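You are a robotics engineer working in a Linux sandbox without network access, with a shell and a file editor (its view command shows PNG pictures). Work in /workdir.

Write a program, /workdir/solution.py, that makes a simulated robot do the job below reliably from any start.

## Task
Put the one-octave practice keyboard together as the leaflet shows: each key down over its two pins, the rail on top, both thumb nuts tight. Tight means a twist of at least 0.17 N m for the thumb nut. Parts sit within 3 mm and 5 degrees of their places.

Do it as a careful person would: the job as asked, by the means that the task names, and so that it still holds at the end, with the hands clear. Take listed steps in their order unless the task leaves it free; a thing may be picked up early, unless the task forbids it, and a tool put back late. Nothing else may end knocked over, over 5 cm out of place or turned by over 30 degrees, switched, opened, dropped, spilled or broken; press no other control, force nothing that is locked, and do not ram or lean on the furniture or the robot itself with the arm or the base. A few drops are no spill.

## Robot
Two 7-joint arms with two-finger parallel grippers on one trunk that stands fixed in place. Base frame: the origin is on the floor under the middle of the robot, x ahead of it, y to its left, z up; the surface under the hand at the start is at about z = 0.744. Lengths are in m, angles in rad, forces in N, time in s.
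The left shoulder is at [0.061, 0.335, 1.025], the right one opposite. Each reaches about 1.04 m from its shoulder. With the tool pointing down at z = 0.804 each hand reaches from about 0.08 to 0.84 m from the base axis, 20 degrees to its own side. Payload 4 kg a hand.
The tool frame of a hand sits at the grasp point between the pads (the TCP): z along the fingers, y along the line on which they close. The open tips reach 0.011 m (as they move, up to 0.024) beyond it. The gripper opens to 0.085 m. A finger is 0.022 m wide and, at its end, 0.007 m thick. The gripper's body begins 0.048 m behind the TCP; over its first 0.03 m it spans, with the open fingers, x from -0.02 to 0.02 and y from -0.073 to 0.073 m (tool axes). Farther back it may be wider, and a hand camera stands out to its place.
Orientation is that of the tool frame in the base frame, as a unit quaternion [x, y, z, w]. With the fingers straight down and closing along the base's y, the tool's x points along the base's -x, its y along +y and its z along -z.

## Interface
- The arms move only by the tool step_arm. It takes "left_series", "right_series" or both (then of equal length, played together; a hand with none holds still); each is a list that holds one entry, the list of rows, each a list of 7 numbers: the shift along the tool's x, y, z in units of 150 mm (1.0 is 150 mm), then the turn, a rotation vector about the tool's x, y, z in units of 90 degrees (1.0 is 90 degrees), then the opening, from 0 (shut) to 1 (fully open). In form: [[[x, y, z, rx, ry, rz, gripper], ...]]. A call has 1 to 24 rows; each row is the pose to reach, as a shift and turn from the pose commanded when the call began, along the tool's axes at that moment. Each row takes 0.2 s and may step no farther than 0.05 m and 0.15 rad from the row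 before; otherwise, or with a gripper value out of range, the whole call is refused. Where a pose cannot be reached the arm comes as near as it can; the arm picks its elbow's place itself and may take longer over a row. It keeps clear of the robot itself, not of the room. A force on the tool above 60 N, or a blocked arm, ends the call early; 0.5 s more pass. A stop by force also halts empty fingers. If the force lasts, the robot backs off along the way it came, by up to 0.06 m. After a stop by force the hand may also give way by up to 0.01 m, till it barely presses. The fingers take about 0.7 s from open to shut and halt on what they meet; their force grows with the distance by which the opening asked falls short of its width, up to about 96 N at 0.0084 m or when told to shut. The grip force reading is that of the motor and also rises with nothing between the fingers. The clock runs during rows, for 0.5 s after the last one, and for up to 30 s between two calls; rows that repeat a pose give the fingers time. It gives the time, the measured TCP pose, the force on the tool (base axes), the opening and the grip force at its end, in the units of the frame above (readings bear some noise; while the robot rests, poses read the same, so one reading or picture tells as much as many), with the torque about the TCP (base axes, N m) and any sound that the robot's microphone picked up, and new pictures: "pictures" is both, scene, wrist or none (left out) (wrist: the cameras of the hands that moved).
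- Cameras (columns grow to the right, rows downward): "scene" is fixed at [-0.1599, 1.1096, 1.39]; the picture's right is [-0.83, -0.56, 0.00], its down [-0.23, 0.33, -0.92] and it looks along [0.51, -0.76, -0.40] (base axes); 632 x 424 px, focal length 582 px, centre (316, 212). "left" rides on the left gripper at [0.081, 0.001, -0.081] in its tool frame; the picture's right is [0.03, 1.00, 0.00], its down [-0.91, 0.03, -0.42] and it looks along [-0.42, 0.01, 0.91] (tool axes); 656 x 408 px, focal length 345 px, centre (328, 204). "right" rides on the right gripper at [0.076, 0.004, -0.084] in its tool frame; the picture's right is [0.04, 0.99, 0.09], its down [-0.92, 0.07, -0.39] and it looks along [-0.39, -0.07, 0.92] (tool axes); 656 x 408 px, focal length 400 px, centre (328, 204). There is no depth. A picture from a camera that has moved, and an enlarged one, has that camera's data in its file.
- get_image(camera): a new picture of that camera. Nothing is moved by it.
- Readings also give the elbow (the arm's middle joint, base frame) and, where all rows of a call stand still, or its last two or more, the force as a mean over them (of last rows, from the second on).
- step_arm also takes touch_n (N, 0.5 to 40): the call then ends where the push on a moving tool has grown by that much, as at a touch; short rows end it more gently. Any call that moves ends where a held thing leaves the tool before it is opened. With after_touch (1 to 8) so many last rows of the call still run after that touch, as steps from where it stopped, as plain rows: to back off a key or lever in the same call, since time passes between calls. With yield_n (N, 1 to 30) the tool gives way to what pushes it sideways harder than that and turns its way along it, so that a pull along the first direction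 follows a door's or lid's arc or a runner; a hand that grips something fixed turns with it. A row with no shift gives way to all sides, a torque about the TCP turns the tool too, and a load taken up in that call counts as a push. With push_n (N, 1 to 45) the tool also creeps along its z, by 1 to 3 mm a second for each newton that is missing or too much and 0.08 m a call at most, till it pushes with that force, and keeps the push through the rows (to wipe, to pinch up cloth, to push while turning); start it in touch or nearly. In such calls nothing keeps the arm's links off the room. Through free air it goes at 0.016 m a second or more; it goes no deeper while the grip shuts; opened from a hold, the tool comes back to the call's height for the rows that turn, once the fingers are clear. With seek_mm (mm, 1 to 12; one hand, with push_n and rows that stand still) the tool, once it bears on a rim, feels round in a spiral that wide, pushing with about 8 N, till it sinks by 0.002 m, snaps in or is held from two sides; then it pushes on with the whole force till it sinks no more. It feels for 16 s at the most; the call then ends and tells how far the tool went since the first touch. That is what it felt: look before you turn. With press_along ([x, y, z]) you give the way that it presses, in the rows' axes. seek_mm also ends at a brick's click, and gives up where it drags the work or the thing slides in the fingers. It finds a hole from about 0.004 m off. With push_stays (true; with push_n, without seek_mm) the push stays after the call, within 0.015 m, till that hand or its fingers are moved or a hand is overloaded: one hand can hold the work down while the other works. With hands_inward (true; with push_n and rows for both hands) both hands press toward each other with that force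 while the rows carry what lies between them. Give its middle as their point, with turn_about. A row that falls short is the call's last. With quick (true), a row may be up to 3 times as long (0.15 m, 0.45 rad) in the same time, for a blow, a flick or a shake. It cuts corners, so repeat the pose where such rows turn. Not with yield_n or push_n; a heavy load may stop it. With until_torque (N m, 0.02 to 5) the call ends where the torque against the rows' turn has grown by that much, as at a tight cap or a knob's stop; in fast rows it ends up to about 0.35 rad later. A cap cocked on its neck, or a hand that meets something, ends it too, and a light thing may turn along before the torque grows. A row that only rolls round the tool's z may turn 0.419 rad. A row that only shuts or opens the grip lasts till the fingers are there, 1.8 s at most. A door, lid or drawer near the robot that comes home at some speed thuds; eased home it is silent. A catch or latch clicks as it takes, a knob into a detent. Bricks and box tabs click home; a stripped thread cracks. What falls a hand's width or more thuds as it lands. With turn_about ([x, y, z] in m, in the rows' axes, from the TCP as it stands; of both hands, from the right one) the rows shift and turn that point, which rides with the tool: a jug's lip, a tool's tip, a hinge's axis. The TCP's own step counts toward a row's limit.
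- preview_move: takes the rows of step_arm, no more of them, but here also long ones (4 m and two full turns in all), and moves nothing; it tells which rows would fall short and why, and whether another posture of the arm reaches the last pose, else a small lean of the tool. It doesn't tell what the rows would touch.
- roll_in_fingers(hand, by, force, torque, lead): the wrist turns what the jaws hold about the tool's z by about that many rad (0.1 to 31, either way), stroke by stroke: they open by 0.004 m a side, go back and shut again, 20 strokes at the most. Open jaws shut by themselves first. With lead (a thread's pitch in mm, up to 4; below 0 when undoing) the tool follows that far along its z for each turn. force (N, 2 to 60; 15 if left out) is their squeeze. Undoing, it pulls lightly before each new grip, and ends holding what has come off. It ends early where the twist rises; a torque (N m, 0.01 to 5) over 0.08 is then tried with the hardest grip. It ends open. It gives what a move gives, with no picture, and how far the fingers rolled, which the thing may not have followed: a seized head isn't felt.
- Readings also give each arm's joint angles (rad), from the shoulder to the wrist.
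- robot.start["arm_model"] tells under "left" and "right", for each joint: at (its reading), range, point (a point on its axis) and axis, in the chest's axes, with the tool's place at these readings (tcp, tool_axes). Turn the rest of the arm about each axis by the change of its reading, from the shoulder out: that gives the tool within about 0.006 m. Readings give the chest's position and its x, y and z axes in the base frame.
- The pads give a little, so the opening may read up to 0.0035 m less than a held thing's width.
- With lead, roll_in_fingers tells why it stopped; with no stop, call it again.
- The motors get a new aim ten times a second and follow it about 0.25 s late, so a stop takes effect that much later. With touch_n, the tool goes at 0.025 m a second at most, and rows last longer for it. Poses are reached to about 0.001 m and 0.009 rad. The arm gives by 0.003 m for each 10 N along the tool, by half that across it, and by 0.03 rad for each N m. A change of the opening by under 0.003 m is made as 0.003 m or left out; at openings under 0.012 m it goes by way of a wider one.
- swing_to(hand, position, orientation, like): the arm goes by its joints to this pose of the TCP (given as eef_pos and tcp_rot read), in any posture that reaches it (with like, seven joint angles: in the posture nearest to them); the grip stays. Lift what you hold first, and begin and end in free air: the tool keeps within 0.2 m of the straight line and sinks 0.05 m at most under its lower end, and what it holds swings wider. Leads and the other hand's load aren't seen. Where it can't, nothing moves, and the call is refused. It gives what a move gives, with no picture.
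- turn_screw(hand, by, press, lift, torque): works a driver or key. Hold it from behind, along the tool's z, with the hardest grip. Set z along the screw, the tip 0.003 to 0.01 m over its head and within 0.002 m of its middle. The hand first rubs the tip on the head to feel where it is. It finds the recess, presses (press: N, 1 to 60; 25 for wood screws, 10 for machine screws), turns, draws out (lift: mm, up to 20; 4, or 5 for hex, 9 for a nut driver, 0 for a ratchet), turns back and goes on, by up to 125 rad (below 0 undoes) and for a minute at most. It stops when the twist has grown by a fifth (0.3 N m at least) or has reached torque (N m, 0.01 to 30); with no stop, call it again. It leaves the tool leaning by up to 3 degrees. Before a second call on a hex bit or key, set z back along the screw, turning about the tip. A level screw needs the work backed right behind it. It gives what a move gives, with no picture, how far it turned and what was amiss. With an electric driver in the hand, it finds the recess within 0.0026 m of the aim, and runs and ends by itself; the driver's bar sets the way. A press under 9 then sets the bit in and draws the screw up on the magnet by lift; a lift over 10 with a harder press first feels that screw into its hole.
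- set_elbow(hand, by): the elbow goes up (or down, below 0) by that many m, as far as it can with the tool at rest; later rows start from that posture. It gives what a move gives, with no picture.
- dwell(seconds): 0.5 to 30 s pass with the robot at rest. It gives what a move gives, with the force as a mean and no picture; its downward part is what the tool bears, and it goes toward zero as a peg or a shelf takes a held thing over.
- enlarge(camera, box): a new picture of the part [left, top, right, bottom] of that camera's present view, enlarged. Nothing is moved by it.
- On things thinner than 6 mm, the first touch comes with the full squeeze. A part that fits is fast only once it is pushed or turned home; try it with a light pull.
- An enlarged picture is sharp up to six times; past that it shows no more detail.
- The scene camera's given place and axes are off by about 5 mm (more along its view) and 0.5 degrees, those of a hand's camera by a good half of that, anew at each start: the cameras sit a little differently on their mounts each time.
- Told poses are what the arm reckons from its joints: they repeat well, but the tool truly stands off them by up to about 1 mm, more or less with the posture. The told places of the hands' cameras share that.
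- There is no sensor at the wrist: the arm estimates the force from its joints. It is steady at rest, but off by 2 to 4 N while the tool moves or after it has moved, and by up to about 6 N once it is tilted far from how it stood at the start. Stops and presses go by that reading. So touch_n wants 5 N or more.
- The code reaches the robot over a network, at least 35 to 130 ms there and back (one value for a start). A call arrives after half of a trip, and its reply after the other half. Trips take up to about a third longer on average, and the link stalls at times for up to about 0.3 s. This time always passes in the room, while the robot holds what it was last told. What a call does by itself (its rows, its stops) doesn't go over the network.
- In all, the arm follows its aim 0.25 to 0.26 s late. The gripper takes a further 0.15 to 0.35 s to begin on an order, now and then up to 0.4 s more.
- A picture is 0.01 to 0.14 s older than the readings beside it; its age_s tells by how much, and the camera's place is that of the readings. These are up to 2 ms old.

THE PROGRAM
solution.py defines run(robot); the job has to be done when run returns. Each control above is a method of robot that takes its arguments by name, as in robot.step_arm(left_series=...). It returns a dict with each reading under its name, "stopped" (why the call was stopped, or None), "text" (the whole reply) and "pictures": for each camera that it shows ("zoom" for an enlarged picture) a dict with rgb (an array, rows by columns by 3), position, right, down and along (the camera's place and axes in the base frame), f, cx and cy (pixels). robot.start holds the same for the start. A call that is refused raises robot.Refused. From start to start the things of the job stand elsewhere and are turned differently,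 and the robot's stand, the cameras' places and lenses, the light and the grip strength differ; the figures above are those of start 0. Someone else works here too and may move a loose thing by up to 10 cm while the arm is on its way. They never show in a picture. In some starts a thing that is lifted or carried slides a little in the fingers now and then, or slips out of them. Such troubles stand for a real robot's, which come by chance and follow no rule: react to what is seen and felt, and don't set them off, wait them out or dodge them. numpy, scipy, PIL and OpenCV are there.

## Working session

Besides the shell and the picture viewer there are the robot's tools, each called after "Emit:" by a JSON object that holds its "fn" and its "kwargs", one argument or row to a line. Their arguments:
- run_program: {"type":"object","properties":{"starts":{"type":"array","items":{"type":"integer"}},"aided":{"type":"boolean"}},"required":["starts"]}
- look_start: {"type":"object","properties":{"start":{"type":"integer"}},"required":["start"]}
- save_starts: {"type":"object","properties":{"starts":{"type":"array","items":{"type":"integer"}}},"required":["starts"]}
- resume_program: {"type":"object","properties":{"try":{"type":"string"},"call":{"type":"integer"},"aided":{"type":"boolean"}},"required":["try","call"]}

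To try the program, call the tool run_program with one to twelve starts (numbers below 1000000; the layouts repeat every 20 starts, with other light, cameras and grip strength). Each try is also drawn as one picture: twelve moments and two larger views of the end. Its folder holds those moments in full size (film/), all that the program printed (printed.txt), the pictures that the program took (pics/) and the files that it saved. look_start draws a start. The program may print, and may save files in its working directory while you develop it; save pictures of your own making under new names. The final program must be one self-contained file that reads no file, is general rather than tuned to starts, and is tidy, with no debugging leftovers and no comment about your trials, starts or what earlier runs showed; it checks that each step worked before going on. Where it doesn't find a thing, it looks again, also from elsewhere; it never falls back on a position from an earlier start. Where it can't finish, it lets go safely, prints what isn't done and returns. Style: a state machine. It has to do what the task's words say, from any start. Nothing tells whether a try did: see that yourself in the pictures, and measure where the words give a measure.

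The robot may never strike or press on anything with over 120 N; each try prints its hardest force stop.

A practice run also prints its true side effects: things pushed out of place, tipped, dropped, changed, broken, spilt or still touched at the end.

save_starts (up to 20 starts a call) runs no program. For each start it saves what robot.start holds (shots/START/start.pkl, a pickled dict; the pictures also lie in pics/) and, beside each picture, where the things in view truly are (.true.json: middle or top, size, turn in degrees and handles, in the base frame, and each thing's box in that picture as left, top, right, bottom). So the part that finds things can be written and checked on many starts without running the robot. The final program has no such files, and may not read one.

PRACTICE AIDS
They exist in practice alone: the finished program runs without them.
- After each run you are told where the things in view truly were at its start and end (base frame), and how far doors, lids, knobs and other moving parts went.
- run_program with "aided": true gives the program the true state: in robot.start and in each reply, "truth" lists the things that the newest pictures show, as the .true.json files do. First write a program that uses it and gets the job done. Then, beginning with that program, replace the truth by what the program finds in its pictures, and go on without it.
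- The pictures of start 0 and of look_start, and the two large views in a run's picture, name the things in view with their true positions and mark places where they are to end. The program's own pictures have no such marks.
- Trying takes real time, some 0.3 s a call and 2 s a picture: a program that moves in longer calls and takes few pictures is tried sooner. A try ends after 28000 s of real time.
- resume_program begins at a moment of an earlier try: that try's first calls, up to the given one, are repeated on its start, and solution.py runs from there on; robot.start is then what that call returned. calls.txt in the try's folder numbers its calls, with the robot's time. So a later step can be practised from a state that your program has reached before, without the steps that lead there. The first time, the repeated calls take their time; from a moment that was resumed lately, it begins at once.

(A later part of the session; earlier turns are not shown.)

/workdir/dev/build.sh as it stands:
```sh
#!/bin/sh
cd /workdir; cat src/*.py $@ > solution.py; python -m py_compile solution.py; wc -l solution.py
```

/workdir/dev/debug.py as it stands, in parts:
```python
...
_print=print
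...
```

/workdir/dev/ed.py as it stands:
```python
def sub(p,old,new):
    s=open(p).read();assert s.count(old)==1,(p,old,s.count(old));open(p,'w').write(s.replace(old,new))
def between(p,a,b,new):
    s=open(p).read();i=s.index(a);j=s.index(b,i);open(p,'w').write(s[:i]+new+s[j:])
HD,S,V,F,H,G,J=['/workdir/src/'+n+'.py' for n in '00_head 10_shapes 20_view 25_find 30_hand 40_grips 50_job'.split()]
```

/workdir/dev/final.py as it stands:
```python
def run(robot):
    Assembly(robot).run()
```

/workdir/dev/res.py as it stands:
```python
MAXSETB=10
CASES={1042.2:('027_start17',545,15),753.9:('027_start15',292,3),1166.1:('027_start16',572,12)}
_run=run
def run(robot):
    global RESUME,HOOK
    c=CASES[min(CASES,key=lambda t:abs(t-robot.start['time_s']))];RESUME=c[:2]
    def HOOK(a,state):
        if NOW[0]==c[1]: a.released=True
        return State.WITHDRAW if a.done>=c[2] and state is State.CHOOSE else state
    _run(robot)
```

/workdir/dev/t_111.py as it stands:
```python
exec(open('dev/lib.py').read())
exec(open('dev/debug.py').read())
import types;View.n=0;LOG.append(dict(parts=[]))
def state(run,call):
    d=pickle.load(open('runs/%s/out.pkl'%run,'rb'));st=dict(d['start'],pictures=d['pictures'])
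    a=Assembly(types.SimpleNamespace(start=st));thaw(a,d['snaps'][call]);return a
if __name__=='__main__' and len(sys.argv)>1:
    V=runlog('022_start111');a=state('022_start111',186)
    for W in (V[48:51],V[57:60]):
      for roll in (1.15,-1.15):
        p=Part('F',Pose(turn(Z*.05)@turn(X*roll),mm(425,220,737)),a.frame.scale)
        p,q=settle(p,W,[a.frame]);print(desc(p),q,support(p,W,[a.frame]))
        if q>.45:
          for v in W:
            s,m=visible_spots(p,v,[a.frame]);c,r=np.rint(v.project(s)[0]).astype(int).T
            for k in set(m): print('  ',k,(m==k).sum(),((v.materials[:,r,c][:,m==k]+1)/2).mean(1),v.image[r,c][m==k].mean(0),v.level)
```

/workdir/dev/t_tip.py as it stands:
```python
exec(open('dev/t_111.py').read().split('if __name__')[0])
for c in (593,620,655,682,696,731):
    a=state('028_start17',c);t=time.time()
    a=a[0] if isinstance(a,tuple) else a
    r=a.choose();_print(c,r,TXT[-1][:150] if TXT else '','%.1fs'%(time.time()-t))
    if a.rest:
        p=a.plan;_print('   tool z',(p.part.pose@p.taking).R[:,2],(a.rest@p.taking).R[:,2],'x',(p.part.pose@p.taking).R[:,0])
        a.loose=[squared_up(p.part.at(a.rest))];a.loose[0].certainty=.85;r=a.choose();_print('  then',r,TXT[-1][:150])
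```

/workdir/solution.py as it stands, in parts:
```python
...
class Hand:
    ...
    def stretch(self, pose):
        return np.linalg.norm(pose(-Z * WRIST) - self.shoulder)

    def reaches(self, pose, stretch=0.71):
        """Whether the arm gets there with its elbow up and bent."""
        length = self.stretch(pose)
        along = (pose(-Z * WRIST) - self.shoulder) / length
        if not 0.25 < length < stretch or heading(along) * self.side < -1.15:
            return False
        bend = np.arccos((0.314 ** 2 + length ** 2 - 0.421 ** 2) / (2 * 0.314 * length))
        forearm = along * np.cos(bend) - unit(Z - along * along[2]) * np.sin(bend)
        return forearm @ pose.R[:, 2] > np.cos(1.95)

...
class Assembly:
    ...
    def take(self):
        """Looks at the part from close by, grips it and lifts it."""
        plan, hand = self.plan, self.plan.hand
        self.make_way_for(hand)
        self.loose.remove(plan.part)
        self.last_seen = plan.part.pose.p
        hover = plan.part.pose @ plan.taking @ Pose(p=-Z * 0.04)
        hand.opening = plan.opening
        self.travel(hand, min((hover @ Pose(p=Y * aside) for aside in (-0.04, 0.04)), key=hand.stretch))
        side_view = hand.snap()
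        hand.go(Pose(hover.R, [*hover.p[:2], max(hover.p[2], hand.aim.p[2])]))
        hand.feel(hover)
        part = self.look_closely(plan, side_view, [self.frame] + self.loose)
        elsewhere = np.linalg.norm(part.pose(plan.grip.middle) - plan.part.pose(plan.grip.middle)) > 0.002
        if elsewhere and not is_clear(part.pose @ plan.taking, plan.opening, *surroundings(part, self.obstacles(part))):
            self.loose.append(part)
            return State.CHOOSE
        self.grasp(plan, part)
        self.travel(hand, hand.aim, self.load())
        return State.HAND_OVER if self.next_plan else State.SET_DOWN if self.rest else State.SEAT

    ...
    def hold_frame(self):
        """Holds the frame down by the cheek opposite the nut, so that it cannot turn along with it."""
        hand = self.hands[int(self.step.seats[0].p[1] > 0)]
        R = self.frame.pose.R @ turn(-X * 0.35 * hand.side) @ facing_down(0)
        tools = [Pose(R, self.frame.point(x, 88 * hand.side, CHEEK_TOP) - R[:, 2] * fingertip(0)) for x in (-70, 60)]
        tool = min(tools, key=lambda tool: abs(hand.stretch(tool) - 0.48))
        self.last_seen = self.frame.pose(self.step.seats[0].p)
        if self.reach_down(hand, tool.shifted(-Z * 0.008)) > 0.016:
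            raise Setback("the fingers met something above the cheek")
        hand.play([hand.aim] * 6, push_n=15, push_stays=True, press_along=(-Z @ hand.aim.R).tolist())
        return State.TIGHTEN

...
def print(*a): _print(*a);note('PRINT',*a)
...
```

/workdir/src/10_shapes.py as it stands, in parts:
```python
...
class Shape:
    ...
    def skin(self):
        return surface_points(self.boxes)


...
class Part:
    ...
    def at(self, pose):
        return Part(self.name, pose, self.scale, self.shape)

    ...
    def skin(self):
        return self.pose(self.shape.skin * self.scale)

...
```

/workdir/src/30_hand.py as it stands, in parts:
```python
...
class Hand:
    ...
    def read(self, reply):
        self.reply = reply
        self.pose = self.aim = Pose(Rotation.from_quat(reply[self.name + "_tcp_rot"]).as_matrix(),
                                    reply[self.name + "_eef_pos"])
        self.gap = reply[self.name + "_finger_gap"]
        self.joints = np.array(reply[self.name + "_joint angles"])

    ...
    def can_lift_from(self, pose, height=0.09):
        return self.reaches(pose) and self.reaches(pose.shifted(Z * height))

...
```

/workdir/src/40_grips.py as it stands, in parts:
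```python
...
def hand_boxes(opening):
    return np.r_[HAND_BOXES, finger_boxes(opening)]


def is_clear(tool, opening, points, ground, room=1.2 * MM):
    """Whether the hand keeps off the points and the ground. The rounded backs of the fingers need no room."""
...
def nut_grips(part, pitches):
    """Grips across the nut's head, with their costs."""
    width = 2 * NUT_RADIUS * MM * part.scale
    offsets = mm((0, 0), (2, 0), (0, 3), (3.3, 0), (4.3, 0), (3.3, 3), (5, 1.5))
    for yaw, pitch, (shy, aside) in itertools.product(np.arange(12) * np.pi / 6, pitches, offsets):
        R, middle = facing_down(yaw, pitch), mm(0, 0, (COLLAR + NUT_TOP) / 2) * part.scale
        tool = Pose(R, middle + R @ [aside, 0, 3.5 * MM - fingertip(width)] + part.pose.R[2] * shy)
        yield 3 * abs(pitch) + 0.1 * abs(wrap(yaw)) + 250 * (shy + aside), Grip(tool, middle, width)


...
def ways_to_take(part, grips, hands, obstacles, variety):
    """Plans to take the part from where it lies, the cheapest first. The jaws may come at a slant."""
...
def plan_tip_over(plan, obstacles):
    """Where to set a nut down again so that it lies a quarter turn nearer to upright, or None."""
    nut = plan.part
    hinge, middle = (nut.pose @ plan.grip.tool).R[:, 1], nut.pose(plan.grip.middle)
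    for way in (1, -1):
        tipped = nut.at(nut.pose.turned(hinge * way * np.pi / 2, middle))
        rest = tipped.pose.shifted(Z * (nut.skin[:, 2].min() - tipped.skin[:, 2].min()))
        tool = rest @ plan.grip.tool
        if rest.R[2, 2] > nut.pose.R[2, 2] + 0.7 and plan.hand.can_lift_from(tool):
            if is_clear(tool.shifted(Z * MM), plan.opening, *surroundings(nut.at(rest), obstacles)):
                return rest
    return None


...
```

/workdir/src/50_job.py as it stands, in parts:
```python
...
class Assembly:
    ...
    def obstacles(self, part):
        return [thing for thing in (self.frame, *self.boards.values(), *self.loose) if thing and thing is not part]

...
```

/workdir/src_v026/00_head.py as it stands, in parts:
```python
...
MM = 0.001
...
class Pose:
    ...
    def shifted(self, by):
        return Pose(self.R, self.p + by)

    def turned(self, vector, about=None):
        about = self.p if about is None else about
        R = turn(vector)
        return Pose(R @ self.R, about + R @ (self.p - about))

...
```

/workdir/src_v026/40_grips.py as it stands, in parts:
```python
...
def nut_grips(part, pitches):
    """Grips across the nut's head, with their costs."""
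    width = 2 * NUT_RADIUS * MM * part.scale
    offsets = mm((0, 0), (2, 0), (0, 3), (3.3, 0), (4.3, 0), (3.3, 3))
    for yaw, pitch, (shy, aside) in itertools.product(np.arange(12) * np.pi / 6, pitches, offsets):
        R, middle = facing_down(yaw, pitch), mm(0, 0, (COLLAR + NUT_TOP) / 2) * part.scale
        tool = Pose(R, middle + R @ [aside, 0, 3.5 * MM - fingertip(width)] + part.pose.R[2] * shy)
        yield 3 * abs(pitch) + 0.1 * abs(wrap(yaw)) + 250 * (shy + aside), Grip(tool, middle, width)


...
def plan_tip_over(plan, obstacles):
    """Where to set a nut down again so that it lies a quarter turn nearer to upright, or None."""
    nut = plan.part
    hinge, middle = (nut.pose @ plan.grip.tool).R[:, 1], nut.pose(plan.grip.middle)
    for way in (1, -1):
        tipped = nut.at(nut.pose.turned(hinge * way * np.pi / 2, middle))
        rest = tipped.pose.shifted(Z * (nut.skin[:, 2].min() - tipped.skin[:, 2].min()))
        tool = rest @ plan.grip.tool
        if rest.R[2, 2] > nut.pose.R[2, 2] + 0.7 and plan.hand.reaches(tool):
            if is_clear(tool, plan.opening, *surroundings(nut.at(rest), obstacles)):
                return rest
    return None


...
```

```bash
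cd /workdir; cat > dev/t_tip2.py <<'E'
exec(open('dev/t_111.py').read().split('if __name__')[0])
a=state('028_start17',620);part=a.loose[0];O=a.obstacles(part)
C=Counter()
for i,plan in enumerate(ways_to_take(part,nut_grips(part, np.arange(-20, 21) * 0.15),a.hands,O,0)):
    nut=part
    hinge, middle = (nut.pose @ plan.grip.tool).R[:, 1], nut.pose(plan.grip.middle)
    t0=nut.pose@plan.grip.tool
    for way in (1,-1):
        tipped = nut.at(nut.pose.turned(hinge * way * np.pi / 2, middle))
        rest = tipped.pose.shifted(Z * (nut.skin[:, 2].min() - tipped.skin[:, 2].min()))
        tool = rest @ plan.grip.tool
        if tool.R[2,2]>0: continue
        b=hand_boxes(plan.opening);g=nut.skin[:,2].min()
        lo=tool.p[2] + (b * tool.R[2]).min(1).sum(1)-g
        key=(round(np.arccos(-t0.R[2,2]),2),t0.R[2,0]>0,round(lo[:2].min()*1000),round(lo.min()*1000,1),plan.hand.can_lift_from(tool))
        if key not in C:_print(i,key)
        C[key]+=1
_print(i)
E
python dev/t_tip2.py
```

```text
0 (np.float64(0.89), np.True_, 7, np.float64(2.0), np.True_)
3 (np.float64(0.89), np.True_, 7, np.float64(1.7), np.True_)
5 (np.float64(0.89), np.True_, 7, np.float64(1.7), False)
8 (np.float64(0.89), np.True_, 7, np.float64(2.0), False)
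10 (np.float64(0.59), np.True_, -32, np.float64(-32.4), False)
11 (np.float64(0.74), np.True_, -15, np.float64(-14.9), False)
12 (np.float64(0.59), np.True_, -32, np.float64(-32.1), False)
13 (np.float64(0.59), np.True_, -32, np.float64(-32.1), np.True_)
14 (np.float64(0.74), np.True_, -14, np.float64(-13.8), False)
15 (np.float64(0.74), np.True_, -15, np.float64(-14.6), False)
16 (np.float64(0.74), np.True_, -15, np.float64(-14.6), np.True_)
19 (np.float64(0.74), np.True_, -14, np.float64(-13.5), False)
20 (np.float64(0.74), np.True_, -14, np.float64(-13.5), np.True_)
23 (np.float64(0.59), np.True_, -32, np.float64(-32.4), np.True_)
26 (np.float64(0.44), np.False_, 13, np.float64(0.5), False)
27 (np.float64(0.44), np.True_, -51, np.float64(-51.0), False)
31 (np.float64(0.74), np.True_, -15, np.float64(-14.9), np.True_)
37 (np.float64(0.44), np.False_, 13, np.float64(0.8), False)
38 (np.float64(0.44), np.True_, -51, np.float64(-50.8), False)
40 (np.float64(0.44), np.True_, -51, np.float64(-50.8), np.True_)
43 (np.float64(0.74), np.True_, -14, np.float64(-13.8), np.True_)
51 (np.float64(0.14), np.False_, -19, np.float64(-19.2), False)
52 (np.float64(0.14), np.True_, -84, np.float64(-83.8), False)
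55 (np.float64(0.44), np.False_, 13, np.float64(0.8), np.True_)
57 (np.float64(0.89), np.True_, 7, np.float64(1.4), np.True_)
59 (np.float64(0.89), np.True_, 7, np.float64(1.4), False)
64 (np.float64(0.29), np.False_, -3, np.float64(-3.4), False)
65 (np.float64(0.29), np.True_, -68, np.float64(-68.3), False)
66 (np.float64(0.14), np.False_, -19, np.float64(-18.9), False)
67 (np.float64(0.14), np.True_, -84, np.float64(-83.5), False)
69 (np.float64(0.14), np.True_, -84, np.float64(-83.5), np.True_)
70 (np.float64(0.44), np.False_, 13, np.float64(0.5), np.True_)
71 (np.float64(0.44), np.True_, -51, np.float64(-51.0), np.True_)
78 (np.float64(0.29), np.False_, -3, np.float64(-3.1), False)
79 (np.float64(0.29), np.True_, -68, np.float64(-68.0), False)
81 (np.float64(0.29), np.True_, -68, np.float64(-68.0), np.True_)
93 (np.float64(0.29), np.False_, -3, np.float64(-3.1), np.True_)
95 (np.float64(0.14), np.False_, -19, np.float64(-19.2), np.True_)
96 (np.float64(0.14), np.True_, -84, np.float64(-83.8), np.True_)
105 (np.float64(0.29), np.False_, -3, np.float64(-3.4), np.True_)
106 (np.float64(0.29), np.True_, -68, np.float64(-68.3), np.True_)
109 (np.float64(0.14), np.False_, -19, np.float64(-18.9), np.True_)
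114 (np.float64(0.59), np.True_, -35, np.float64(-34.9), False)
130 (np.float64(0.59), np.True_, -34, np.float64(-33.6), False)
132 (np.float64(0.59), np.True_, -35, np.float64(-34.6), False)
134 (np.float64(0.59), np.True_, -35, np.float64(-34.6), np.True_)
148 (np.float64(0.59), np.True_, -33, np.float64(-33.3), False)
149 (np.float64(0.59), np.True_, -33, np.float64(-33.3), np.True_)
169 (np.float64(0.59), np.True_, -35, np.float64(-34.9), np.True_)
178 (np.float64(0.44), np.False_, 13, np.float64(0.3), False)
187 (np.float64(0.59), np.True_, -34, np.float64(-33.6), np.True_)
202 (np.float64(0.44), np.False_, 13, np.float64(0.6), False)
229 (np.float64(0.44), np.False_, 13, np.float64(0.6), np.True_)
247 (np.float64(0.44), np.False_, 13, np.float64(0.3), np.True_)
284 (np.float64(0.44), np.True_, -54, np.float64(-53.8), False)
303 (np.float64(0.44), np.False_, 14, np.float64(1.9), False)
305 (np.float64(0.44), np.True_, -52, np.float64(-52.4), False)
308 (np.float64(0.44), np.True_, -53, np.float64(-53.5), False)
311 (np.float64(0.44), np.True_, -53, np.float64(-53.5), np.True_)
318 (np.float64(0.14), np.True_, -87, np.float64(-86.8), False)
328 (np.float64(0.44), np.False_, 14, np.float64(2.2), False)
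330 (np.float64(0.44), np.True_, -52, np.float64(-52.1), False)
333 (np.float64(0.44), np.True_, -52, np.float64(-52.1), np.True_)
344 (np.float64(0.14), np.True_, -87, np.float64(-86.5), False)
345 (np.float64(0.14), np.True_, -87, np.float64(-86.5), np.True_)
360 (np.float64(0.44), np.False_, 14, np.float64(2.2), np.True_)
364 (np.float64(0.44), np.True_, -54, np.float64(-53.8), np.True_)
384 (np.float64(0.44), np.False_, 14, np.float64(1.9), np.True_)
386 (np.float64(0.44), np.True_, -52, np.float64(-52.4), np.True_)
401 (np.float64(0.14), np.True_, -87, np.float64(-86.8), np.True_)
487 (np.float64(0.29), np.False_, -1, np.float64(-0.5), False)
489 (np.float64(0.29), np.True_, -71, np.float64(-71.2), False)
505 (np.float64(0.29), np.False_, -2, np.float64(-1.9), False)
506 (np.float64(0.29), np.True_, -70, np.float64(-69.8), False)
508 (np.float64(0.29), np.False_, 0, np.float64(-0.2), False)
510 (np.float64(0.29), np.True_, -71, np.float64(-70.9), False)
514 (np.float64(0.29), np.True_, -71, np.float64(-70.9), np.True_)
525 (np.float64(0.44), np.False_, 14, np.float64(1.7), False)
529 (np.float64(0.29), np.False_, -2, np.float64(-1.7), False)
530 (np.float64(0.29), np.True_, -69, np.float64(-69.5), False)
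532 (np.float64(0.29), np.True_, -69, np.float64(-69.5), np.True_)
538 (np.float64(0.29), np.False_, 0, np.float64(-0.2), np.True_)
550 (np.float64(0.44), np.False_, 14, np.float64(2.0), False)
558 (np.float64(0.29), np.False_, -2, np.float64(-1.7), np.True_)
561 (np.float64(0.29), np.False_, -1, np.float64(-0.5), np.True_)
563 (np.float64(0.29), np.True_, -71, np.float64(-71.2), np.True_)
581 (np.float64(0.44), np.False_, 14, np.float64(2.0), np.True_)
585 (np.float64(0.29), np.False_, -2, np.float64(-1.9), np.True_)
586 (np.float64(0.29), np.True_, -70, np.float64(-69.8), np.True_)
609 (np.float64(0.44), np.False_, 14, np.float64(1.7), np.True_)
631 (np.float64(0.44), np.False_, 13, np.float64(0.2), False)
692 (np.float64(0.14), np.False_, -16, np.float64(-16.2), False)
695 (np.float64(0.44), np.False_, 13, np.float64(0.2), np.True_)
708 (np.float64(0.14), np.False_, -18, np.float64(-17.7), False)
711 (np.float64(0.14), np.True_, -85, np.float64(-85.3), False)
713 (np.float64(0.14), np.False_, -16, np.float64(-15.9), False)
734 (np.float64(0.14), np.False_, -17, np.float64(-17.4), False)
737 (np.float64(0.14), np.True_, -85, np.float64(-85.0), False)
741 (np.float64(0.14), np.True_, -85, np.float64(-85.0), np.True_)
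776 (np.float64(0.14), np.False_, -16, np.float64(-16.2), np.True_)
800 (np.float64(0.14), np.False_, -18, np.float64(-17.7), np.True_)
803 (np.float64(0.14), np.True_, -85, np.float64(-85.3), np.True_)
809 (np.float64(0.14), np.False_, -16, np.float64(-15.9), np.True_)
832 (np.float64(0.14), np.False_, -17, np.float64(-17.4), np.True_)
969 (np.float64(0.44), np.False_, 14, np.float64(1.6), False)
1038 (np.float64(0.44), np.False_, 14, np.float64(1.6), np.True_)
1215
```

```bash
cd /workdir && python - <<'E'
exec(open('/workdir/dev/ed.py').read())
sub(G,"hinge * way * np.pi / 2, middle","hinge * angle, middle")
sub(G,"""    for way in (1, -1):
        tipped""","""    for angle in (1.4, -1.4):
        tipped""")
sub(G,"so that it lies a quarter turn nearer to upright, or None","so that it comes to lie a quarter turn nearer to upright, or None")
sub(G,", (3.3, 3), (5, 1.5))",", (3.3, 3))")
sub(G,"is_clear(tool.shifted(Z * MM), plan.opening","is_clear(tool, plan.opening")
E
python dev/t_tip.py
```

```text
593 State.TAKE    0    0.0     plan nut(462 -218 768 h0 t180 q0.85) right cost 8.98 x 0 rot [ 0.    0.52 -2.7 ] slant 0.00 open 35.3  TIP 0.5s
   tool z [ 0.37 -0.21 -0.9 ] [-0.71  0.41 -0.57] x [-0.78  0.45 -0.43]
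  then State.TAKE    0    0.0     plan nut(470 -222 768 h-120 t100 q0.85) right cost 2.41 x 0 rot [-0.75  1.57  0.  ] slant 0.00 open 35.3  
620 State.TAKE    0    0.0     plan nut(472 -401 768 h0 t180 q0.85) right cost 9.04 x 0 rot [ 0.   -1.05 -2.7 ] slant 0.00 open 35.3  TIP 0.5s
   tool z [ 0.21  0.37 -0.9 ] [-0.41 -0.71 -0.57] x [-0.45 -0.78 -0.43]
  then State.TAKE    0    0.0     plan nut(477 -393 767 h-30 t100 q0.85) right cost 2.42 x 0 rot [-0.75  1.57  0.  ] slant 0.00 open 35.3  
655 State.MAKE_ROOM    0    0.0     plan nut(477 -393 767 h-30 t100 q0.85) right cost 2.42 x 0 rot [-0.75  1.57  0.  ] slant 0.00 open 35.3   1.3s
682 State.TAKE    0    0.0     plan nut(473 -403 768 h0 t180 q0.85) right cost 9.24 x 0 rot [ 0.    1.05 -2.7 ] slant 0.00 open 35.3  TIP 0.4s
   tool z [ 0.21 -0.37 -0.9 ] [-0.41  0.71 -0.57] x [-0.45  0.78 -0.43]
  then State.TAKE    0    0.0     plan nut(478 -411 768 h-150 t100 q0.85) right cost 2.96 x 0 rot [-0.75  1.57  0.  ] slant 0.00 open 35.3  
696 State.TAKE    0    0.0     plan nut(442 -324 768 h0 t180 q0.85) right cost 9.05 x 0 rot [ 0.    0.52 -2.7 ] slant 0.00 open 35.3  TIP 0.2s
   tool z [ 0.37 -0.21 -0.9 ] [-0.71  0.41 -0.57] x [-0.78  0.45 -0.43]
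  then State.TAKE    0    0.0     plan nut(450 -329 768 h-120 t100 q0.85) right cost 4.14 x 0 rot [-1.2  -1.57  0.  ] slant 0.00 open 35.3  TIP
731 State.MAKE_ROOM    0    0.0     plan nut(450 -329 768 h-120 t100 q0.85) right cost 4.14 x 0 rot [-1.2  -1.57  0.  ] slant 0.00 open 35.3  TIP 1.5s
```

```bash
cd /workdir; dev/build.sh dev/debug.py dev/res.py
```

```text
1846 solution.py
```

Emit:
{"fn": "resume_program", "kwargs": {
  "try": "027_start17",
  "call": 545,
  "aided": true
}}

```text
start 17: the program ran to its end; ended at 1689 s after 153 calls; force stops 0; side effects: none; picture: runs/029_start17/film.png
truly, at the start (base frame, m): keyboard frame middle [0.53, 0.067, 0.781], turned -97.0 degrees; white key middle [0.634, 0.499, 0.773], turned -104.0 degrees; white key middle [0.567, 0.366, 0.773], turned -101.0 degrees; white key middle [0.558, 0.321, 0.773], turned 79.0 degrees; white key middle [0.553, 0.218, 0.77], turned -92.0 degrees; white key middle [0.55, 0.283, 0.773], turned 79.0 degrees; white key middle [0.577, 0.414, 0.773], turned -101.0 degrees; white key middle [0.586, 0.472, 0.773], turned -106.0 degrees; black key middle [0.564, -0.076, 0.758], turned -99.0 degrees; black key middle [0.487, -0.14, 0.774], turned 86.0 degrees; black key middle [0.462, -0.188, 0.774], turned 72.0 degrees; black key middle [0.458, -0.238, 0.774], turned 79.0 degrees; black key middle [0.441, -0.283, 0.774], turned 74.0 degrees; key rail middle [0.402, -0.332, 0.769], turned 162.0 degrees; thumb nut middle [0.505, -0.449, 0.751], turned 114.0 degrees; thumb nut middle [0.48, -0.391, 0.759], turned -16.0 degrees
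truly, at the end (base frame, m): keyboard frame middle [0.531, 0.068, 0.781], turned -97.0 degrees; white key middle [0.544, 0.138, 0.783], turned -97.0 degrees; white key middle [0.541, 0.114, 0.783], turned -97.0 degrees; white key middle [0.539, 0.091, 0.783], turned -97.0 degrees; white key middle [0.536, 0.068, 0.783], turned -97.0 degrees; white key middle [0.533, 0.045, 0.783], turned -97.0 degrees; white key middle [0.53, 0.021, 0.783], turned -97.0 degrees; white key middle [0.527, -0.002, 0.783], turned -97.0 degrees; black key middle [0.551, 0.004, 0.784], turned -97.0 degrees; black key middle [0.562, 0.098, 0.784], turned -97.0 degrees; black key middle [0.565, 0.126, 0.784], turned -97.0 degrees; black key middle [0.554, 0.03, 0.784], turned -97.0 degrees; black key middle [0.558, 0.056, 0.784], turned -97.0 degrees; key rail middle [0.529, 0.069, 0.797], turned 83.0 degrees; thumb nut middle [0.518, -0.025, 0.813], turned -31.0 degrees; thumb nut middle [0.54, 0.162, 0.813], turned 180.0 degrees
left thumb nut, TAKE: the arm does not get there
left thumb nut, TAKE: the arm does not get there
DONE 15 pics 28 real 3586 cpu 33
```

Emit:
{"fn": "resume_program", "kwargs": {
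  "try": "027_start15",
  "call": 292,
  "aided": true
}}

```text
start 15: the program ran to its end; ended at 864 s after 63 calls; force stops 0; side effects: none; picture: runs/030_start15/film.png
truly, at the start (base frame, m): keyboard frame middle [0.621, 0.076, 0.767], turned -105.0 degrees; white key middle [0.674, 0.421, 0.759], turned 78.0 degrees; white key middle [0.627, 0.229, 0.759], turned 78.0 degrees; white key middle [0.619, 0.274, 0.759], turned 81.0 degrees; white key middle [0.674, 0.453, 0.759], turned -100.0 degrees; white key middle [0.689, 0.508, 0.759], turned 81.0 degrees; white key middle [0.644, 0.372, 0.759], turned 80.0 degrees; white key middle [0.649, 0.326, 0.759], turned 75.0 degrees; black key middle [0.604, -0.131, 0.76], turned 69.0 degrees; black key middle [0.508, -0.318, 0.76], turned 70.0 degrees; black key middle [0.572, -0.212, 0.76], turned 69.0 degrees; black key middle [0.568, -0.251, 0.76], turned 65.0 degrees; black key middle [0.526, -0.282, 0.76], turned 69.0 degrees; key rail middle [0.593, -0.157, 0.755], turned 157.0 degrees; thumb nut middle [0.715, -0.092, 0.738], turned -98.0 degrees; thumb nut middle [0.519, -0.39, 0.746], turned -72.0 degrees
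truly, at the end (base frame, m): keyboard frame middle [0.621, 0.075, 0.767], turned -105.0 degrees; white key middle [0.641, 0.142, 0.769], turned -105.0 degrees; white key middle [0.637, 0.119, 0.769], turned -105.0 degrees; white key middle [0.617, 0.265, 0.759], turned 72.0 degrees; white key middle [0.675, 0.453, 0.759], turned -100.0 degrees; white key middle [0.689, 0.508, 0.759], turned 81.0 degrees; white key middle [0.644, 0.372, 0.759], turned 80.0 degrees; white key middle [0.688, 0.399, 0.751], turned 77.0 degrees; black key middle [0.604, -0.131, 0.76], turned 69.0 degrees; black key middle [0.508, -0.318, 0.76], turned 70.0 degrees; black key middle [0.662, 0.127, 0.77], turned -105.0 degrees; black key middle [0.568, -0.251, 0.76], turned 65.0 degrees; black key middle [0.526, -0.282, 0.76], turned 69.0 degrees; key rail middle [0.593, -0.157, 0.755], turned 157.0 degrees; thumb nut middle [0.519, -0.39, 0.746], turned -72.0 degrees; orange t-shirt middle [0.55, -0.607, 0.765], its own corners (two of the hem, then the upper outer ends) [[0.504, -0.603, 0.733], [0.543, -0.618, 0.731], [0.581, -0.687, 0.731], [0.551, -0.503, 0.731]], the middle of its top edge [0.605, -0.604, 0.737], 20% lying open
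DONE 3 pics 15 real 110 cpu 3
```

Emit:
{"fn": "resume_program", "kwargs": {
  "try": "027_start16",
  "call": 572,
  "aided": true
}}

```text
start 16: the program ran to its end; ended at 1281 s after 45 calls; force stops 0; side effects: none; picture: runs/031_start16/film.png
truly, at the start (base frame, m): keyboard frame middle [0.443, 0.074, 0.779], turned -80.0 degrees; white key middle [0.335, 0.595, 0.761], turned -165.0 degrees; white key middle [0.419, 0.314, 0.772], turned -84.0 degrees; white key middle [0.417, 0.224, 0.772], turned -85.0 degrees; white key middle [0.425, 0.273, 0.772], turned 91.0 degrees; white key middle [0.381, 0.451, 0.772], turned 105.0 degrees; white key middle [0.395, 0.349, 0.772], turned 100.0 degrees; white key middle [0.402, 0.407, 0.772], turned -82.0 degrees; black key middle [0.493, -0.106, 0.773], turned 95.0 degrees; black key middle [0.514, -0.152, 0.773], turned 97.0 degrees; black key middle [0.505, -0.202, 0.773], turned 103.0 degrees; black key middle [0.524, -0.237, 0.773], turned 97.0 degrees; black key middle [0.514, -0.275, 0.773], turned 94.0 degrees; key rail middle [0.495, -0.344, 0.768], turned -175.0 degrees; thumb nut middle [0.643, -0.312, 0.758], turned -80.0 degrees; thumb nut middle [0.55, -0.376, 0.758], turned -55.0 degrees
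truly, at the end (base frame, m): keyboard frame middle [0.443, 0.074, 0.779], turned -80.0 degrees; white key middle [0.435, 0.143, 0.781], turned -80.0 degrees; white key middle [0.439, 0.12, 0.781], turned -80.0 degrees; white key middle [0.444, 0.097, 0.781], turned -80.0 degrees; white key middle [0.448, 0.075, 0.781], turned -80.0 degrees; white key middle [0.452, 0.053, 0.781], turned -80.0 degrees; white key middle [0.455, 0.029, 0.781], turned -80.0 degrees; white key middle [0.46, 0.007, 0.781], turned -80.0 degrees; black key middle [0.471, 0.071, 0.782], turned -80.0 degrees; black key middle [0.476, 0.045, 0.782], turned -80.0 degrees; black key middle [0.481, 0.019, 0.782], turned -80.0 degrees; black key middle [0.464, 0.11, 0.782], turned -80.0 degrees; black key middle [0.459, 0.138, 0.782], turned -80.0 degrees; key rail middle [0.495, -0.344, 0.768], turned -175.0 degrees; thumb nut middle [0.55, -0.376, 0.758], turned -55.0 degrees; yellow napkin middle [0.543, 0.724, 0.759], its own corners [[0.421, 0.75, 0.748], [0.471, 0.67, 0.744], [0.615, 0.639, 0.746], [0.565, 0.787, 0.748]], 33% lying open
DONE 12 pics 9 real 142 cpu 49
```

```bash
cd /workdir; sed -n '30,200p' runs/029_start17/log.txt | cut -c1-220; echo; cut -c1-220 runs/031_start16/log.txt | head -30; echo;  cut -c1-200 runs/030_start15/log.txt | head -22
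```

```text
 592 1291.4     SHORT left [0.49 0.17 0.87] [ 0.2  -0.6  -5.86  5.92  0.    1.91] [0.574, 0.651, 0.698, 1.819, -0.885, 1.068, 0.698]
 594 1292.9 CHOOSE left thumb nut [0.57 0.64 0.7  1.07 0.7 ] [ 0.84  0.73  0.48  1.09 -2.03]
 594 1292.9     plan nut(462 -217 769 h0 t180 q0.89) right cost 8.98 x 0 rot [ 0.    0.52 -2.7 ] slant 0.00 open 35.3  TIP
 594 1292.9 TAKE left thumb nut
 602 1311.9     refine [-1.02 -0.45 -1.44 -0.01  0.01 -2.71] 0.73
 602 1311.9     close pic 11 nut(461 -218 767 h-0 t180 q0.00) sup 0.80 col 0.90
 605 1317.9     squeeze pic 11 24.3 0.0244 76.3 [-1.0, 0.2, 0.8]
 607 1320.4 SET_DOWN left thumb nut [0.1  0.47 1.03 1.56 0.88] [ 0.35  0.43 -0.29  0.63  1.15]
 610 1328.5     step_arm stopped in row 19 (right hand): the force on the tool changed by as much as was asked; the commanded pose now  [] [[0.4797, -0.2281, 0.778]]
 612 1331.6 SETBACK
 612 1331.6 RECOVER left thumb nut
 613 1332.9 SURVEY left thumb nut
 623 1349.0     scan pic 14 [ 0.48 -0.23  0.78] new nut(471 -222 764 h-121 t90 q0.79) gone hints nut(626 -3 793 h174 t55 q0.70)
 623 1349.0 CHOOSE left thumb nut [0.1  0.47 1.03 1.56 0.88] [ 0.41 -0.14  0.22  0.93 -0.39]
 623 1349.0     plan nut(471 -222 764 h-121 t90 q0.79) right cost 2.01 x 0 rot [-0.6   1.57  0.  ] slant 0.00 open 35.3  
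 623 1349.0 TAKE left thumb nut
 624 1361.8     SHORT right [ 0.4  -0.23  0.86] [ 4.72 -2.57 14.6  28.6  50.18 33.65] [1.012, 0.604, -0.033, 2.473, 1.539, 0.937, -3.061]
 625 1362.9     SHORT right [ 0.4  -0.23  0.86] [ 5.02 -3.27 14.8  27.79 50.38 31.04] [1.03, 0.602, -0.009, 2.475, 1.539, 0.923, -3.06]
 629 1370.5     set_elbow  [] [[0.3807, -0.5114, 1.0797]]
 630 1376.7     swing_to  [] [[0.3811, -0.5118, 1.0801]]
 632 1383.4     SHORT right [ 0.4  -0.23  0.86] [ 15.02 -15.57  16.1   36.14  50.87  37.49] [0.578, 0.672, -0.538, 2.484, 1.592, 1.234, -3.07]
 633 1384.5     SHORT right [ 0.4  -0.23  0.86] [ 13.72 -13.87  15.5   30.39  56.15  29.06] [0.726, 0.628, -0.34, 2.475, 1.574, 1.108, -3.053]
 633 1384.5 PRINT left thumb nut, TAKE: the arm does not get there
 633 1384.5 SETBACK
 633 1384.5 RECOVER left thumb nut
 633 1384.5 SURVEY left thumb nut
 639 1393.4     scan pic 17 [ 0.47 -0.22  0.76] new nut(471 -222 765 h-121 t90 q0.79) gone hints nut(624 -6 798 h173 t52 q0.62)
 639 1393.4 CHOOSE left thumb nut [0.1  0.47 1.03 1.56 0.88] [-1.06 -0.23 -0.93  0.95  0.1 ]
 639 1393.4     plan nut(471 -222 765 h-121 t90 q0.79) right cost 2.00 x 0 rot [-0.6   1.57  0.  ] slant 0.00 open 35.3  
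 639 1393.4 TAKE left thumb nut
 641 1409.1     SHORT right [ 0.4  -0.23  0.86] [ 10.96 -14.6   14.01  27.49  54.47  33.58] [0.565, 0.679, -0.565, 2.487, 1.583, 1.246, -3.063]
 642 1410.1     SHORT right [ 0.4  -0.23  0.86] [ 10.16 -13.1   13.71  24.49  49.68  23.6 ] [0.766, 0.625, -0.3, 2.484, 1.578, 1.082, -3.067]
 646 1418.2     set_elbow  [] [[0.3809, -0.5113, 1.0798]]
 647 1424.9     swing_to  [] [[0.381, -0.511, 1.0797]]
 649 1431.6     SHORT right [ 0.4  -0.23  0.86] [ 10.46 -10.4   13.61  24.18  45.11  21.91] [0.997, 0.6, -0.003, 2.482, 1.574, 0.913, -3.063]
 650 1432.3     SHORT right [ 0.4  -0.23  0.86] [ 9.36 -9.7  13.61 22.95 47.3  20.78] [1.0, 0.6, -0.005, 2.482, 1.571, 0.915, -3.063]
 650 1432.3 PRINT left thumb nut, TAKE: the arm does not get there
 650 1432.3 SETBACK
 650 1432.3 RECOVER left thumb nut
 650 1432.3 SURVEY left thumb nut
 656 1440.8     scan pic 20 [ 0.47 -0.22  0.77] new nut(471 -222 764 h-121 t91 q0.81) gone hints nut(623 -9 805 h173 t56 q0.69)
 656 1440.8 CHOOSE left thumb nut [0.1  0.47 1.03 1.56 0.88] [-0.44 -0.19 -0.61  0.94 -0.28]
 656 1440.8     plan nut(471 -222 764 h-121 t91 q0.81) right cost 2.46 x 0 rot [-0.75  1.57  0.  ] slant 0.00 open 35.3  
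 656 1440.8 TAKE left thumb nut
 661 1456.2     refine [-0.15  0.39  0.09  0.03  0.05 -4.31] 0.78
 661 1456.2     close pic 22 nut(471 -222 765 h-121 t91 q0.00) sup 0.86 col 1.00
 664 1462.5     squeeze pic 22 24.3 0.0231 75.9 [-1.3, 0.8, 1.8]
 666 1465.0 SEAT left thumb nut [0.1  0.47 1.03 1.56 0.88] [ 0.16  0.99 -1.13  1.7  -2.87]
 669 1470.9     grip pic 23 [ 0.18 -0.71  0.69 17.31 -1.51  0.09] 0.81
 669 1470.9     frame pic 23 True [ 0.52 -1.55 -0.24 -0.47 -0.21  0.54] 0.64
 672 1473.7     grip pic 24 [ 0.19 -0.68  0.68 16.89 -2.04  0.12] 0.85
 672 1473.7     frame pic 24 True [-0.32 -0.03 -0.25 -0.5   1.4  -5.07] 0.79
 674 1475.7     lower True [ 0.66  0.38  0.34 -3.5   1.05 -1.83] [0.6, 1.3, 1.0]
 676 1478.9 CHECK left thumb nut
 677 1479.7     frame pic 25 True [ 0.32  0.82 -0.62  0.31 -1.25  4.43] 0.85
 677 1479.7     seated pic 25 nut [0.43 0.02 0.68] [0.43 0.02 0.67] 0.84 col 1.00
 677 1479.7 HOLD_FRAME left thumb nut
 680 1486.4     step_arm stopped in row 6 (right hand): the force on the tool changed by as much as was asked; the commanded pose now l [] [[0.4691, -0.0271, 0.8117]]
 681 1488.2 TIGHTEN left thumb nut
 683 1493.4     frame pic 26 True [-0.74  0.13  0.85  0.87 -1.42 -1.96] 0.88
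 683 1493.4     seated pic 26 nut [0.34 0.32 0.51] [0.34 0.32 0.5 ] 0.86 col 0.97
 686 1558.0     roll_in_fingers  ['fingers rolled: 13.998', 'strokes: 6'] [[0.5393, 0.1615, 0.8408]]
 687 1620.0     roll_in_fingers  ['fingers rolled: 13.998', 'strokes: 6'] [[0.5404, 0.1614, 0.8389]]
 688 1661.4     roll_in_fingers the twist at the wrist rose to the torque asked for ['fingers rolled: 5.829', 'strokes: 4'] [[0.5401, 0.1616, 0.8385]]
 689 1673.2     roll_in_fingers the twist at the wrist rose to the torque asked for ['fingers rolled: 0.0', 'strokes: 2'] [[0.54, 0.1618, 0.8392]]
 692 1676.8     frame pic 27 True [-0.08  0.86 -0.44 -0.23  2.58 -2.28] 0.65
 692 1676.8     seated pic 27 nut [0.57 0.38 1.12] [0.57 0.38 1.11] 0.86 col 1.00
 693 1678.3     SHORT right [ 0.47 -0.03  0.87] [ 0.4   0.5  -7.28 -1.85  2.08  0.33] [-0.26, 1.321, -1.656, 1.787, 1.344, 1.25, -1.667]
 695 1679.7 WITHDRAW left thumb nut
 698 1689.1 PRINT DONE 15 pics 28 real 3586 cpu 33

 572    0.0 CHOOSE black key left of B [-1.19  0.76 -1.5   1.74 -0.13] [ 1.03  0.83  0.73  1.16 -0.07]
 572    0.0 MAKE_ROOM black key left of B
 577 1208.6     step_arm stopped in row 18 (right hand): the force on the tool changed by as much as was asked; the commanded pose now  [] [[0.5197, -0.0284, 0.7772]]
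 577 1208.6 SETBACK
 577 1208.6 RECOVER black key left of B
 578 1209.8 SURVEY black key left of B
 588 1228.5     set_elbow  [] [[0.3782, -0.5109, 1.0801]]
 589 1235.0     swing_to  [] [[0.3781, -0.5113, 1.0801]]
 594 1243.8     frame pic 2 True [-0.13  0.16 -0.1  -0.67  1.61  1.4 ] 0.76
 594 1243.8     seated pic 2 black [0.93 0.44 3.15] [-0.93 -0.4   2.79] 0.41 col 0.21
 594 1243.8     scan pic 2 [ 0.41 -0.04  0.76] new black(394 -47 744 h11 t0 q0.84) gone hints
 594 1243.8 CHOOSE black key left of B [-1.19  0.76 -1.5   1.74 -0.13] [ 0.31 -0.06 -0.33  0.94 -0.52]
 594 1243.8     plan black(394 -47 744 h11 t0 q0.84) right cost 1.89 x -90 rot [0. 0. 0.] slant 0.00 open 23.2  
 594 1243.8 TAKE black key left of B
 599 1253.9     refine [ 0.39 -0.07 -0.59 -4.52  3.51 -1.19] 0.91
 599 1253.9     close pic 4 black(395 -47 744 h11 t1 q0.00) sup 0.75 col 0.91
 602 1259.2     squeeze pic 4 12.2 0.0119 42.4 [-1.0, 0.7, 2.1]
 604 1262.0 SEAT black key left of B [-1.19  0.76 -1.5   1.74 -0.13] [ 0.52  0.41 -0.38  0.74 -0.83]
 606 1264.2     grip pic 5 [-0.02  0.12  0.22 -4.64  2.41 -0.19] 0.81
 606 1264.2     frame pic 5 True [ 0.45 -0.27  0.11  1.28 -1.34  0.26] 0.88
 609 1267.7     grip pic 6 [-0.    0.17  0.39 -5.96  3.99 -0.83] 0.81
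 609 1267.7     frame pic 6 True [ 0.02  0.27 -0.15  0.76  0.74  2.62] 0.88
 612 1270.8     grip pic 7 [ 0.03  0.15  0.41 -5.33  3.47 -0.61] 0.82
 613 1272.1     lower True [ 0.21  0.53 10.87  1.53 -0.35 -1.55] [0.4, 0.3, 0.2]
 615 1275.5 CHECK black key left of B
 616 1276.3     frame pic 8 True [-0.12 -0.01  0.05 -0.53 -0.53 -1.8 ] 0.87
 616 1276.3     seated pic 8 black [0.07 0.28 0.88] [-0.07  0.19  0.33] 0.76 col 1.00
 616 1276.3 WITHDRAW rail
 617 1281.2 PRINT DONE 12 pics 9 real 142 cpu 49

 292    0.0 CHOOSE key D [-0.89  1.17 -1.95  1.7  -0.42] [0.17 0.49 1.16 1.57 0.93]
 292    0.0     plan D(685 318 753 h-15 t90 q0.85) left cost 0.03 x -62 rot [-1.57  0.    0.  ] slant 0.00 open 26.5 THEN D(539 6 875 h0 t45 q0.00) right cost 2.56 x -136 rot [0. 0. 0.] slant 0.00 ope
 292    0.0 TAKE key D
 297  761.3     refine [  0.22   0.29  -0.05 -25.34   7.22   1.79] 0.86
 297  761.3     close pic 1 D(685 318 753 h-15 t89 q0.00) sup 0.88 col 1.00
 300  766.8     squeeze pic 1 15.5 0.016 81.4 [-1.6, -0.7, 0.0]
 302  769.3 HAND_OVER key D [-0.52  1.36 -1.64  1.72 -0.5 ] [0.17 0.49 1.16 1.57 0.93]
 305  773.9     grip pic 2 [ 0.04 -1.39  0.2   1.2  -5.06 -7.28] 0.81
 309  781.3     refine [-0.65  1.23 -0.83 -8.98 -2.61 -4.37] 0.82
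 309  781.3     close pic 4 D(535 8 875 h-0 t46 q0.00) sup 0.72 col 1.00
 312  786.8     squeeze pic 4 22.0 0.022 72.7 [3.6, 3.6, 2.5]
 315  795.4 SEAT key D [-1.19  0.81 -1.58  1.78 -0.17] [0.79 0.59 0.72 1.16 0.96]
 317  798.8     grip pic 5 [-0.26 -0.34 -1.63 -3.82 -3.51  0.15] 0.67
 317  798.8     frame pic 5 True [-1.62  0.65 -0.55 -0.78 -0.81  2.62] 0.90
 320  802.4     grip pic 6 [ 0.01 -0.33 -1.34  1.3  -3.51 -0.72] 0.64
 320  802.4     frame pic 6 True [ 0.04 -0.39  0.37 -0.24 -0.46 -2.62] 0.88
 323  805.6     grip pic 7 [-0.16 -0.22 -1.54 -5.06 -5.02 -0.77] 0.67
 324  806.8     lower True [ 0.03  0.29 10.37  3.89 -0.12  2.59] [-2.8, 3.1, 3.6]
 326  809.9 CHECK key D
 327  810.7     frame pic 8 True [ 0.27  0.31 -0.13  0.13  0.04  0.94] 0.85
 327  810.7     seated pic 8 D [0.01 0.14 0.34] [-0.01  0.06 -0.27] 0.76 col 1.00
 327  810.7 CHOOSE black key left of D [-1.19  0.81 -1.58  1.78 -0.17] [ 1.11  1.14  0.99  1.49 -0.7 ]
```

```bash
cd /workdir && python - <<'E'
exec(open('/workdir/dev/ed.py').read())
sub(H,"if not 0.25 < length < stretch","if not 0.265 < length < stretch")
sub(H,"    def reaches(self","""    def strain(self, pose):
        \"\"\"How far the arm is from being half stretched.\"\"\"
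        return abs(self.stretch(pose) - 0.48)

    def reaches(self""")
sub(J,"for aside in (-0.04, 0.04)), key=hand.stretch))","for aside in (-0.04, 0.04)), key=hand.strain))")
sub(J,"tool = min(tools, key=lambda tool: abs(hand.stretch(tool) - 0.48))","tool = min(tools, key=hand.strain)")
E
dev/build.sh dev/final.py; awk 'length>120{print FILENAME":"FNR": "$0}' src/*.py; python - <<'E'
import re,ast
s=open('/workdir/solution.py').read()
t=ast.parse(s)
names=set()
for n in ast.walk(t):
    if isinstance(n,(ast.FunctionDef,ast.ClassDef)): names.add(n.name)
    if isinstance(n,ast.Name) and isinstance(n.ctx,ast.Store): names.add(n.id)
    if isinstance(n,ast.Attribute) and isinstance(n.ctx,ast.Store): names.add(n.attr)
    if isinstance(n,ast.alias): names.add(n.asname or n.name)
print([n for n in names if len(re.findall(r'\b'+n+r'\b',s))<2])
for f in ast.walk(t):
    if isinstance(f,ast.FunctionDef):
        st={n.id for n in ast.walk(f) if isinstance(n,ast.Name) and isinstance(n.ctx,ast.Store)}|{a.arg for a in f.args.args}
        ld={n.id for n in ast.walk(f) if isinstance(n,ast.Name) and isinstance(n.ctx,ast.Load)}
        if st-ld-{'_','self'}: print(f.name,st-ld-{'_'})
E
```

```text
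1758 solution.py
src/10_shapes.py:82:         both.spots = np.r_[self.spots, np.c_[pose(other.spots[:, :3]), other.spots[:, 3:6] @ pose.R.T, other.spots[:, 6]]]
src/25_find.py:92:     return [note for note, own in STICKER_HUE.items() if saturation < 0.2 or abs(wrap(np.radians(own - 360 * hue))) < 0.7]
src/30_hand.py:167:         leaning = (pose.turned(toward_shoulder * angle, target) for angle in sorted(np.arange(-0.4, 0.8, 0.05), key=abs))
src/50_job.py:25:         steps.append(Step(f"{side} thumb nut", "nut", seats(STUD_X, y, THREAD_TOP, np.arange(12) * np.pi / 6), STUD_TOP))
src/50_job.py:214:                     seen = max((sight_frame(self.frame, view) for _ in range(2)), key=lambda seen: support(seen, [view]))
src/50_job.py:451:         return max(((part, support(part, views, [frame]) - 0.03 * k) for k, part in enumerate(fits)), key=lambda e: e[1])
src/50_job.py:547:             self.rest = origin if lay_well and self.rest is not origin else free_place(self.plan, self.frame, self.loose)
['__matmul__', 'tighten', 'choose', 'hold_frame', 'press', 'check', 'attempt', 'set_down', 'recover', 'withdraw', 'hand_over', 'survey', 'make_room', '__call__']
seat {'attempt'}
```

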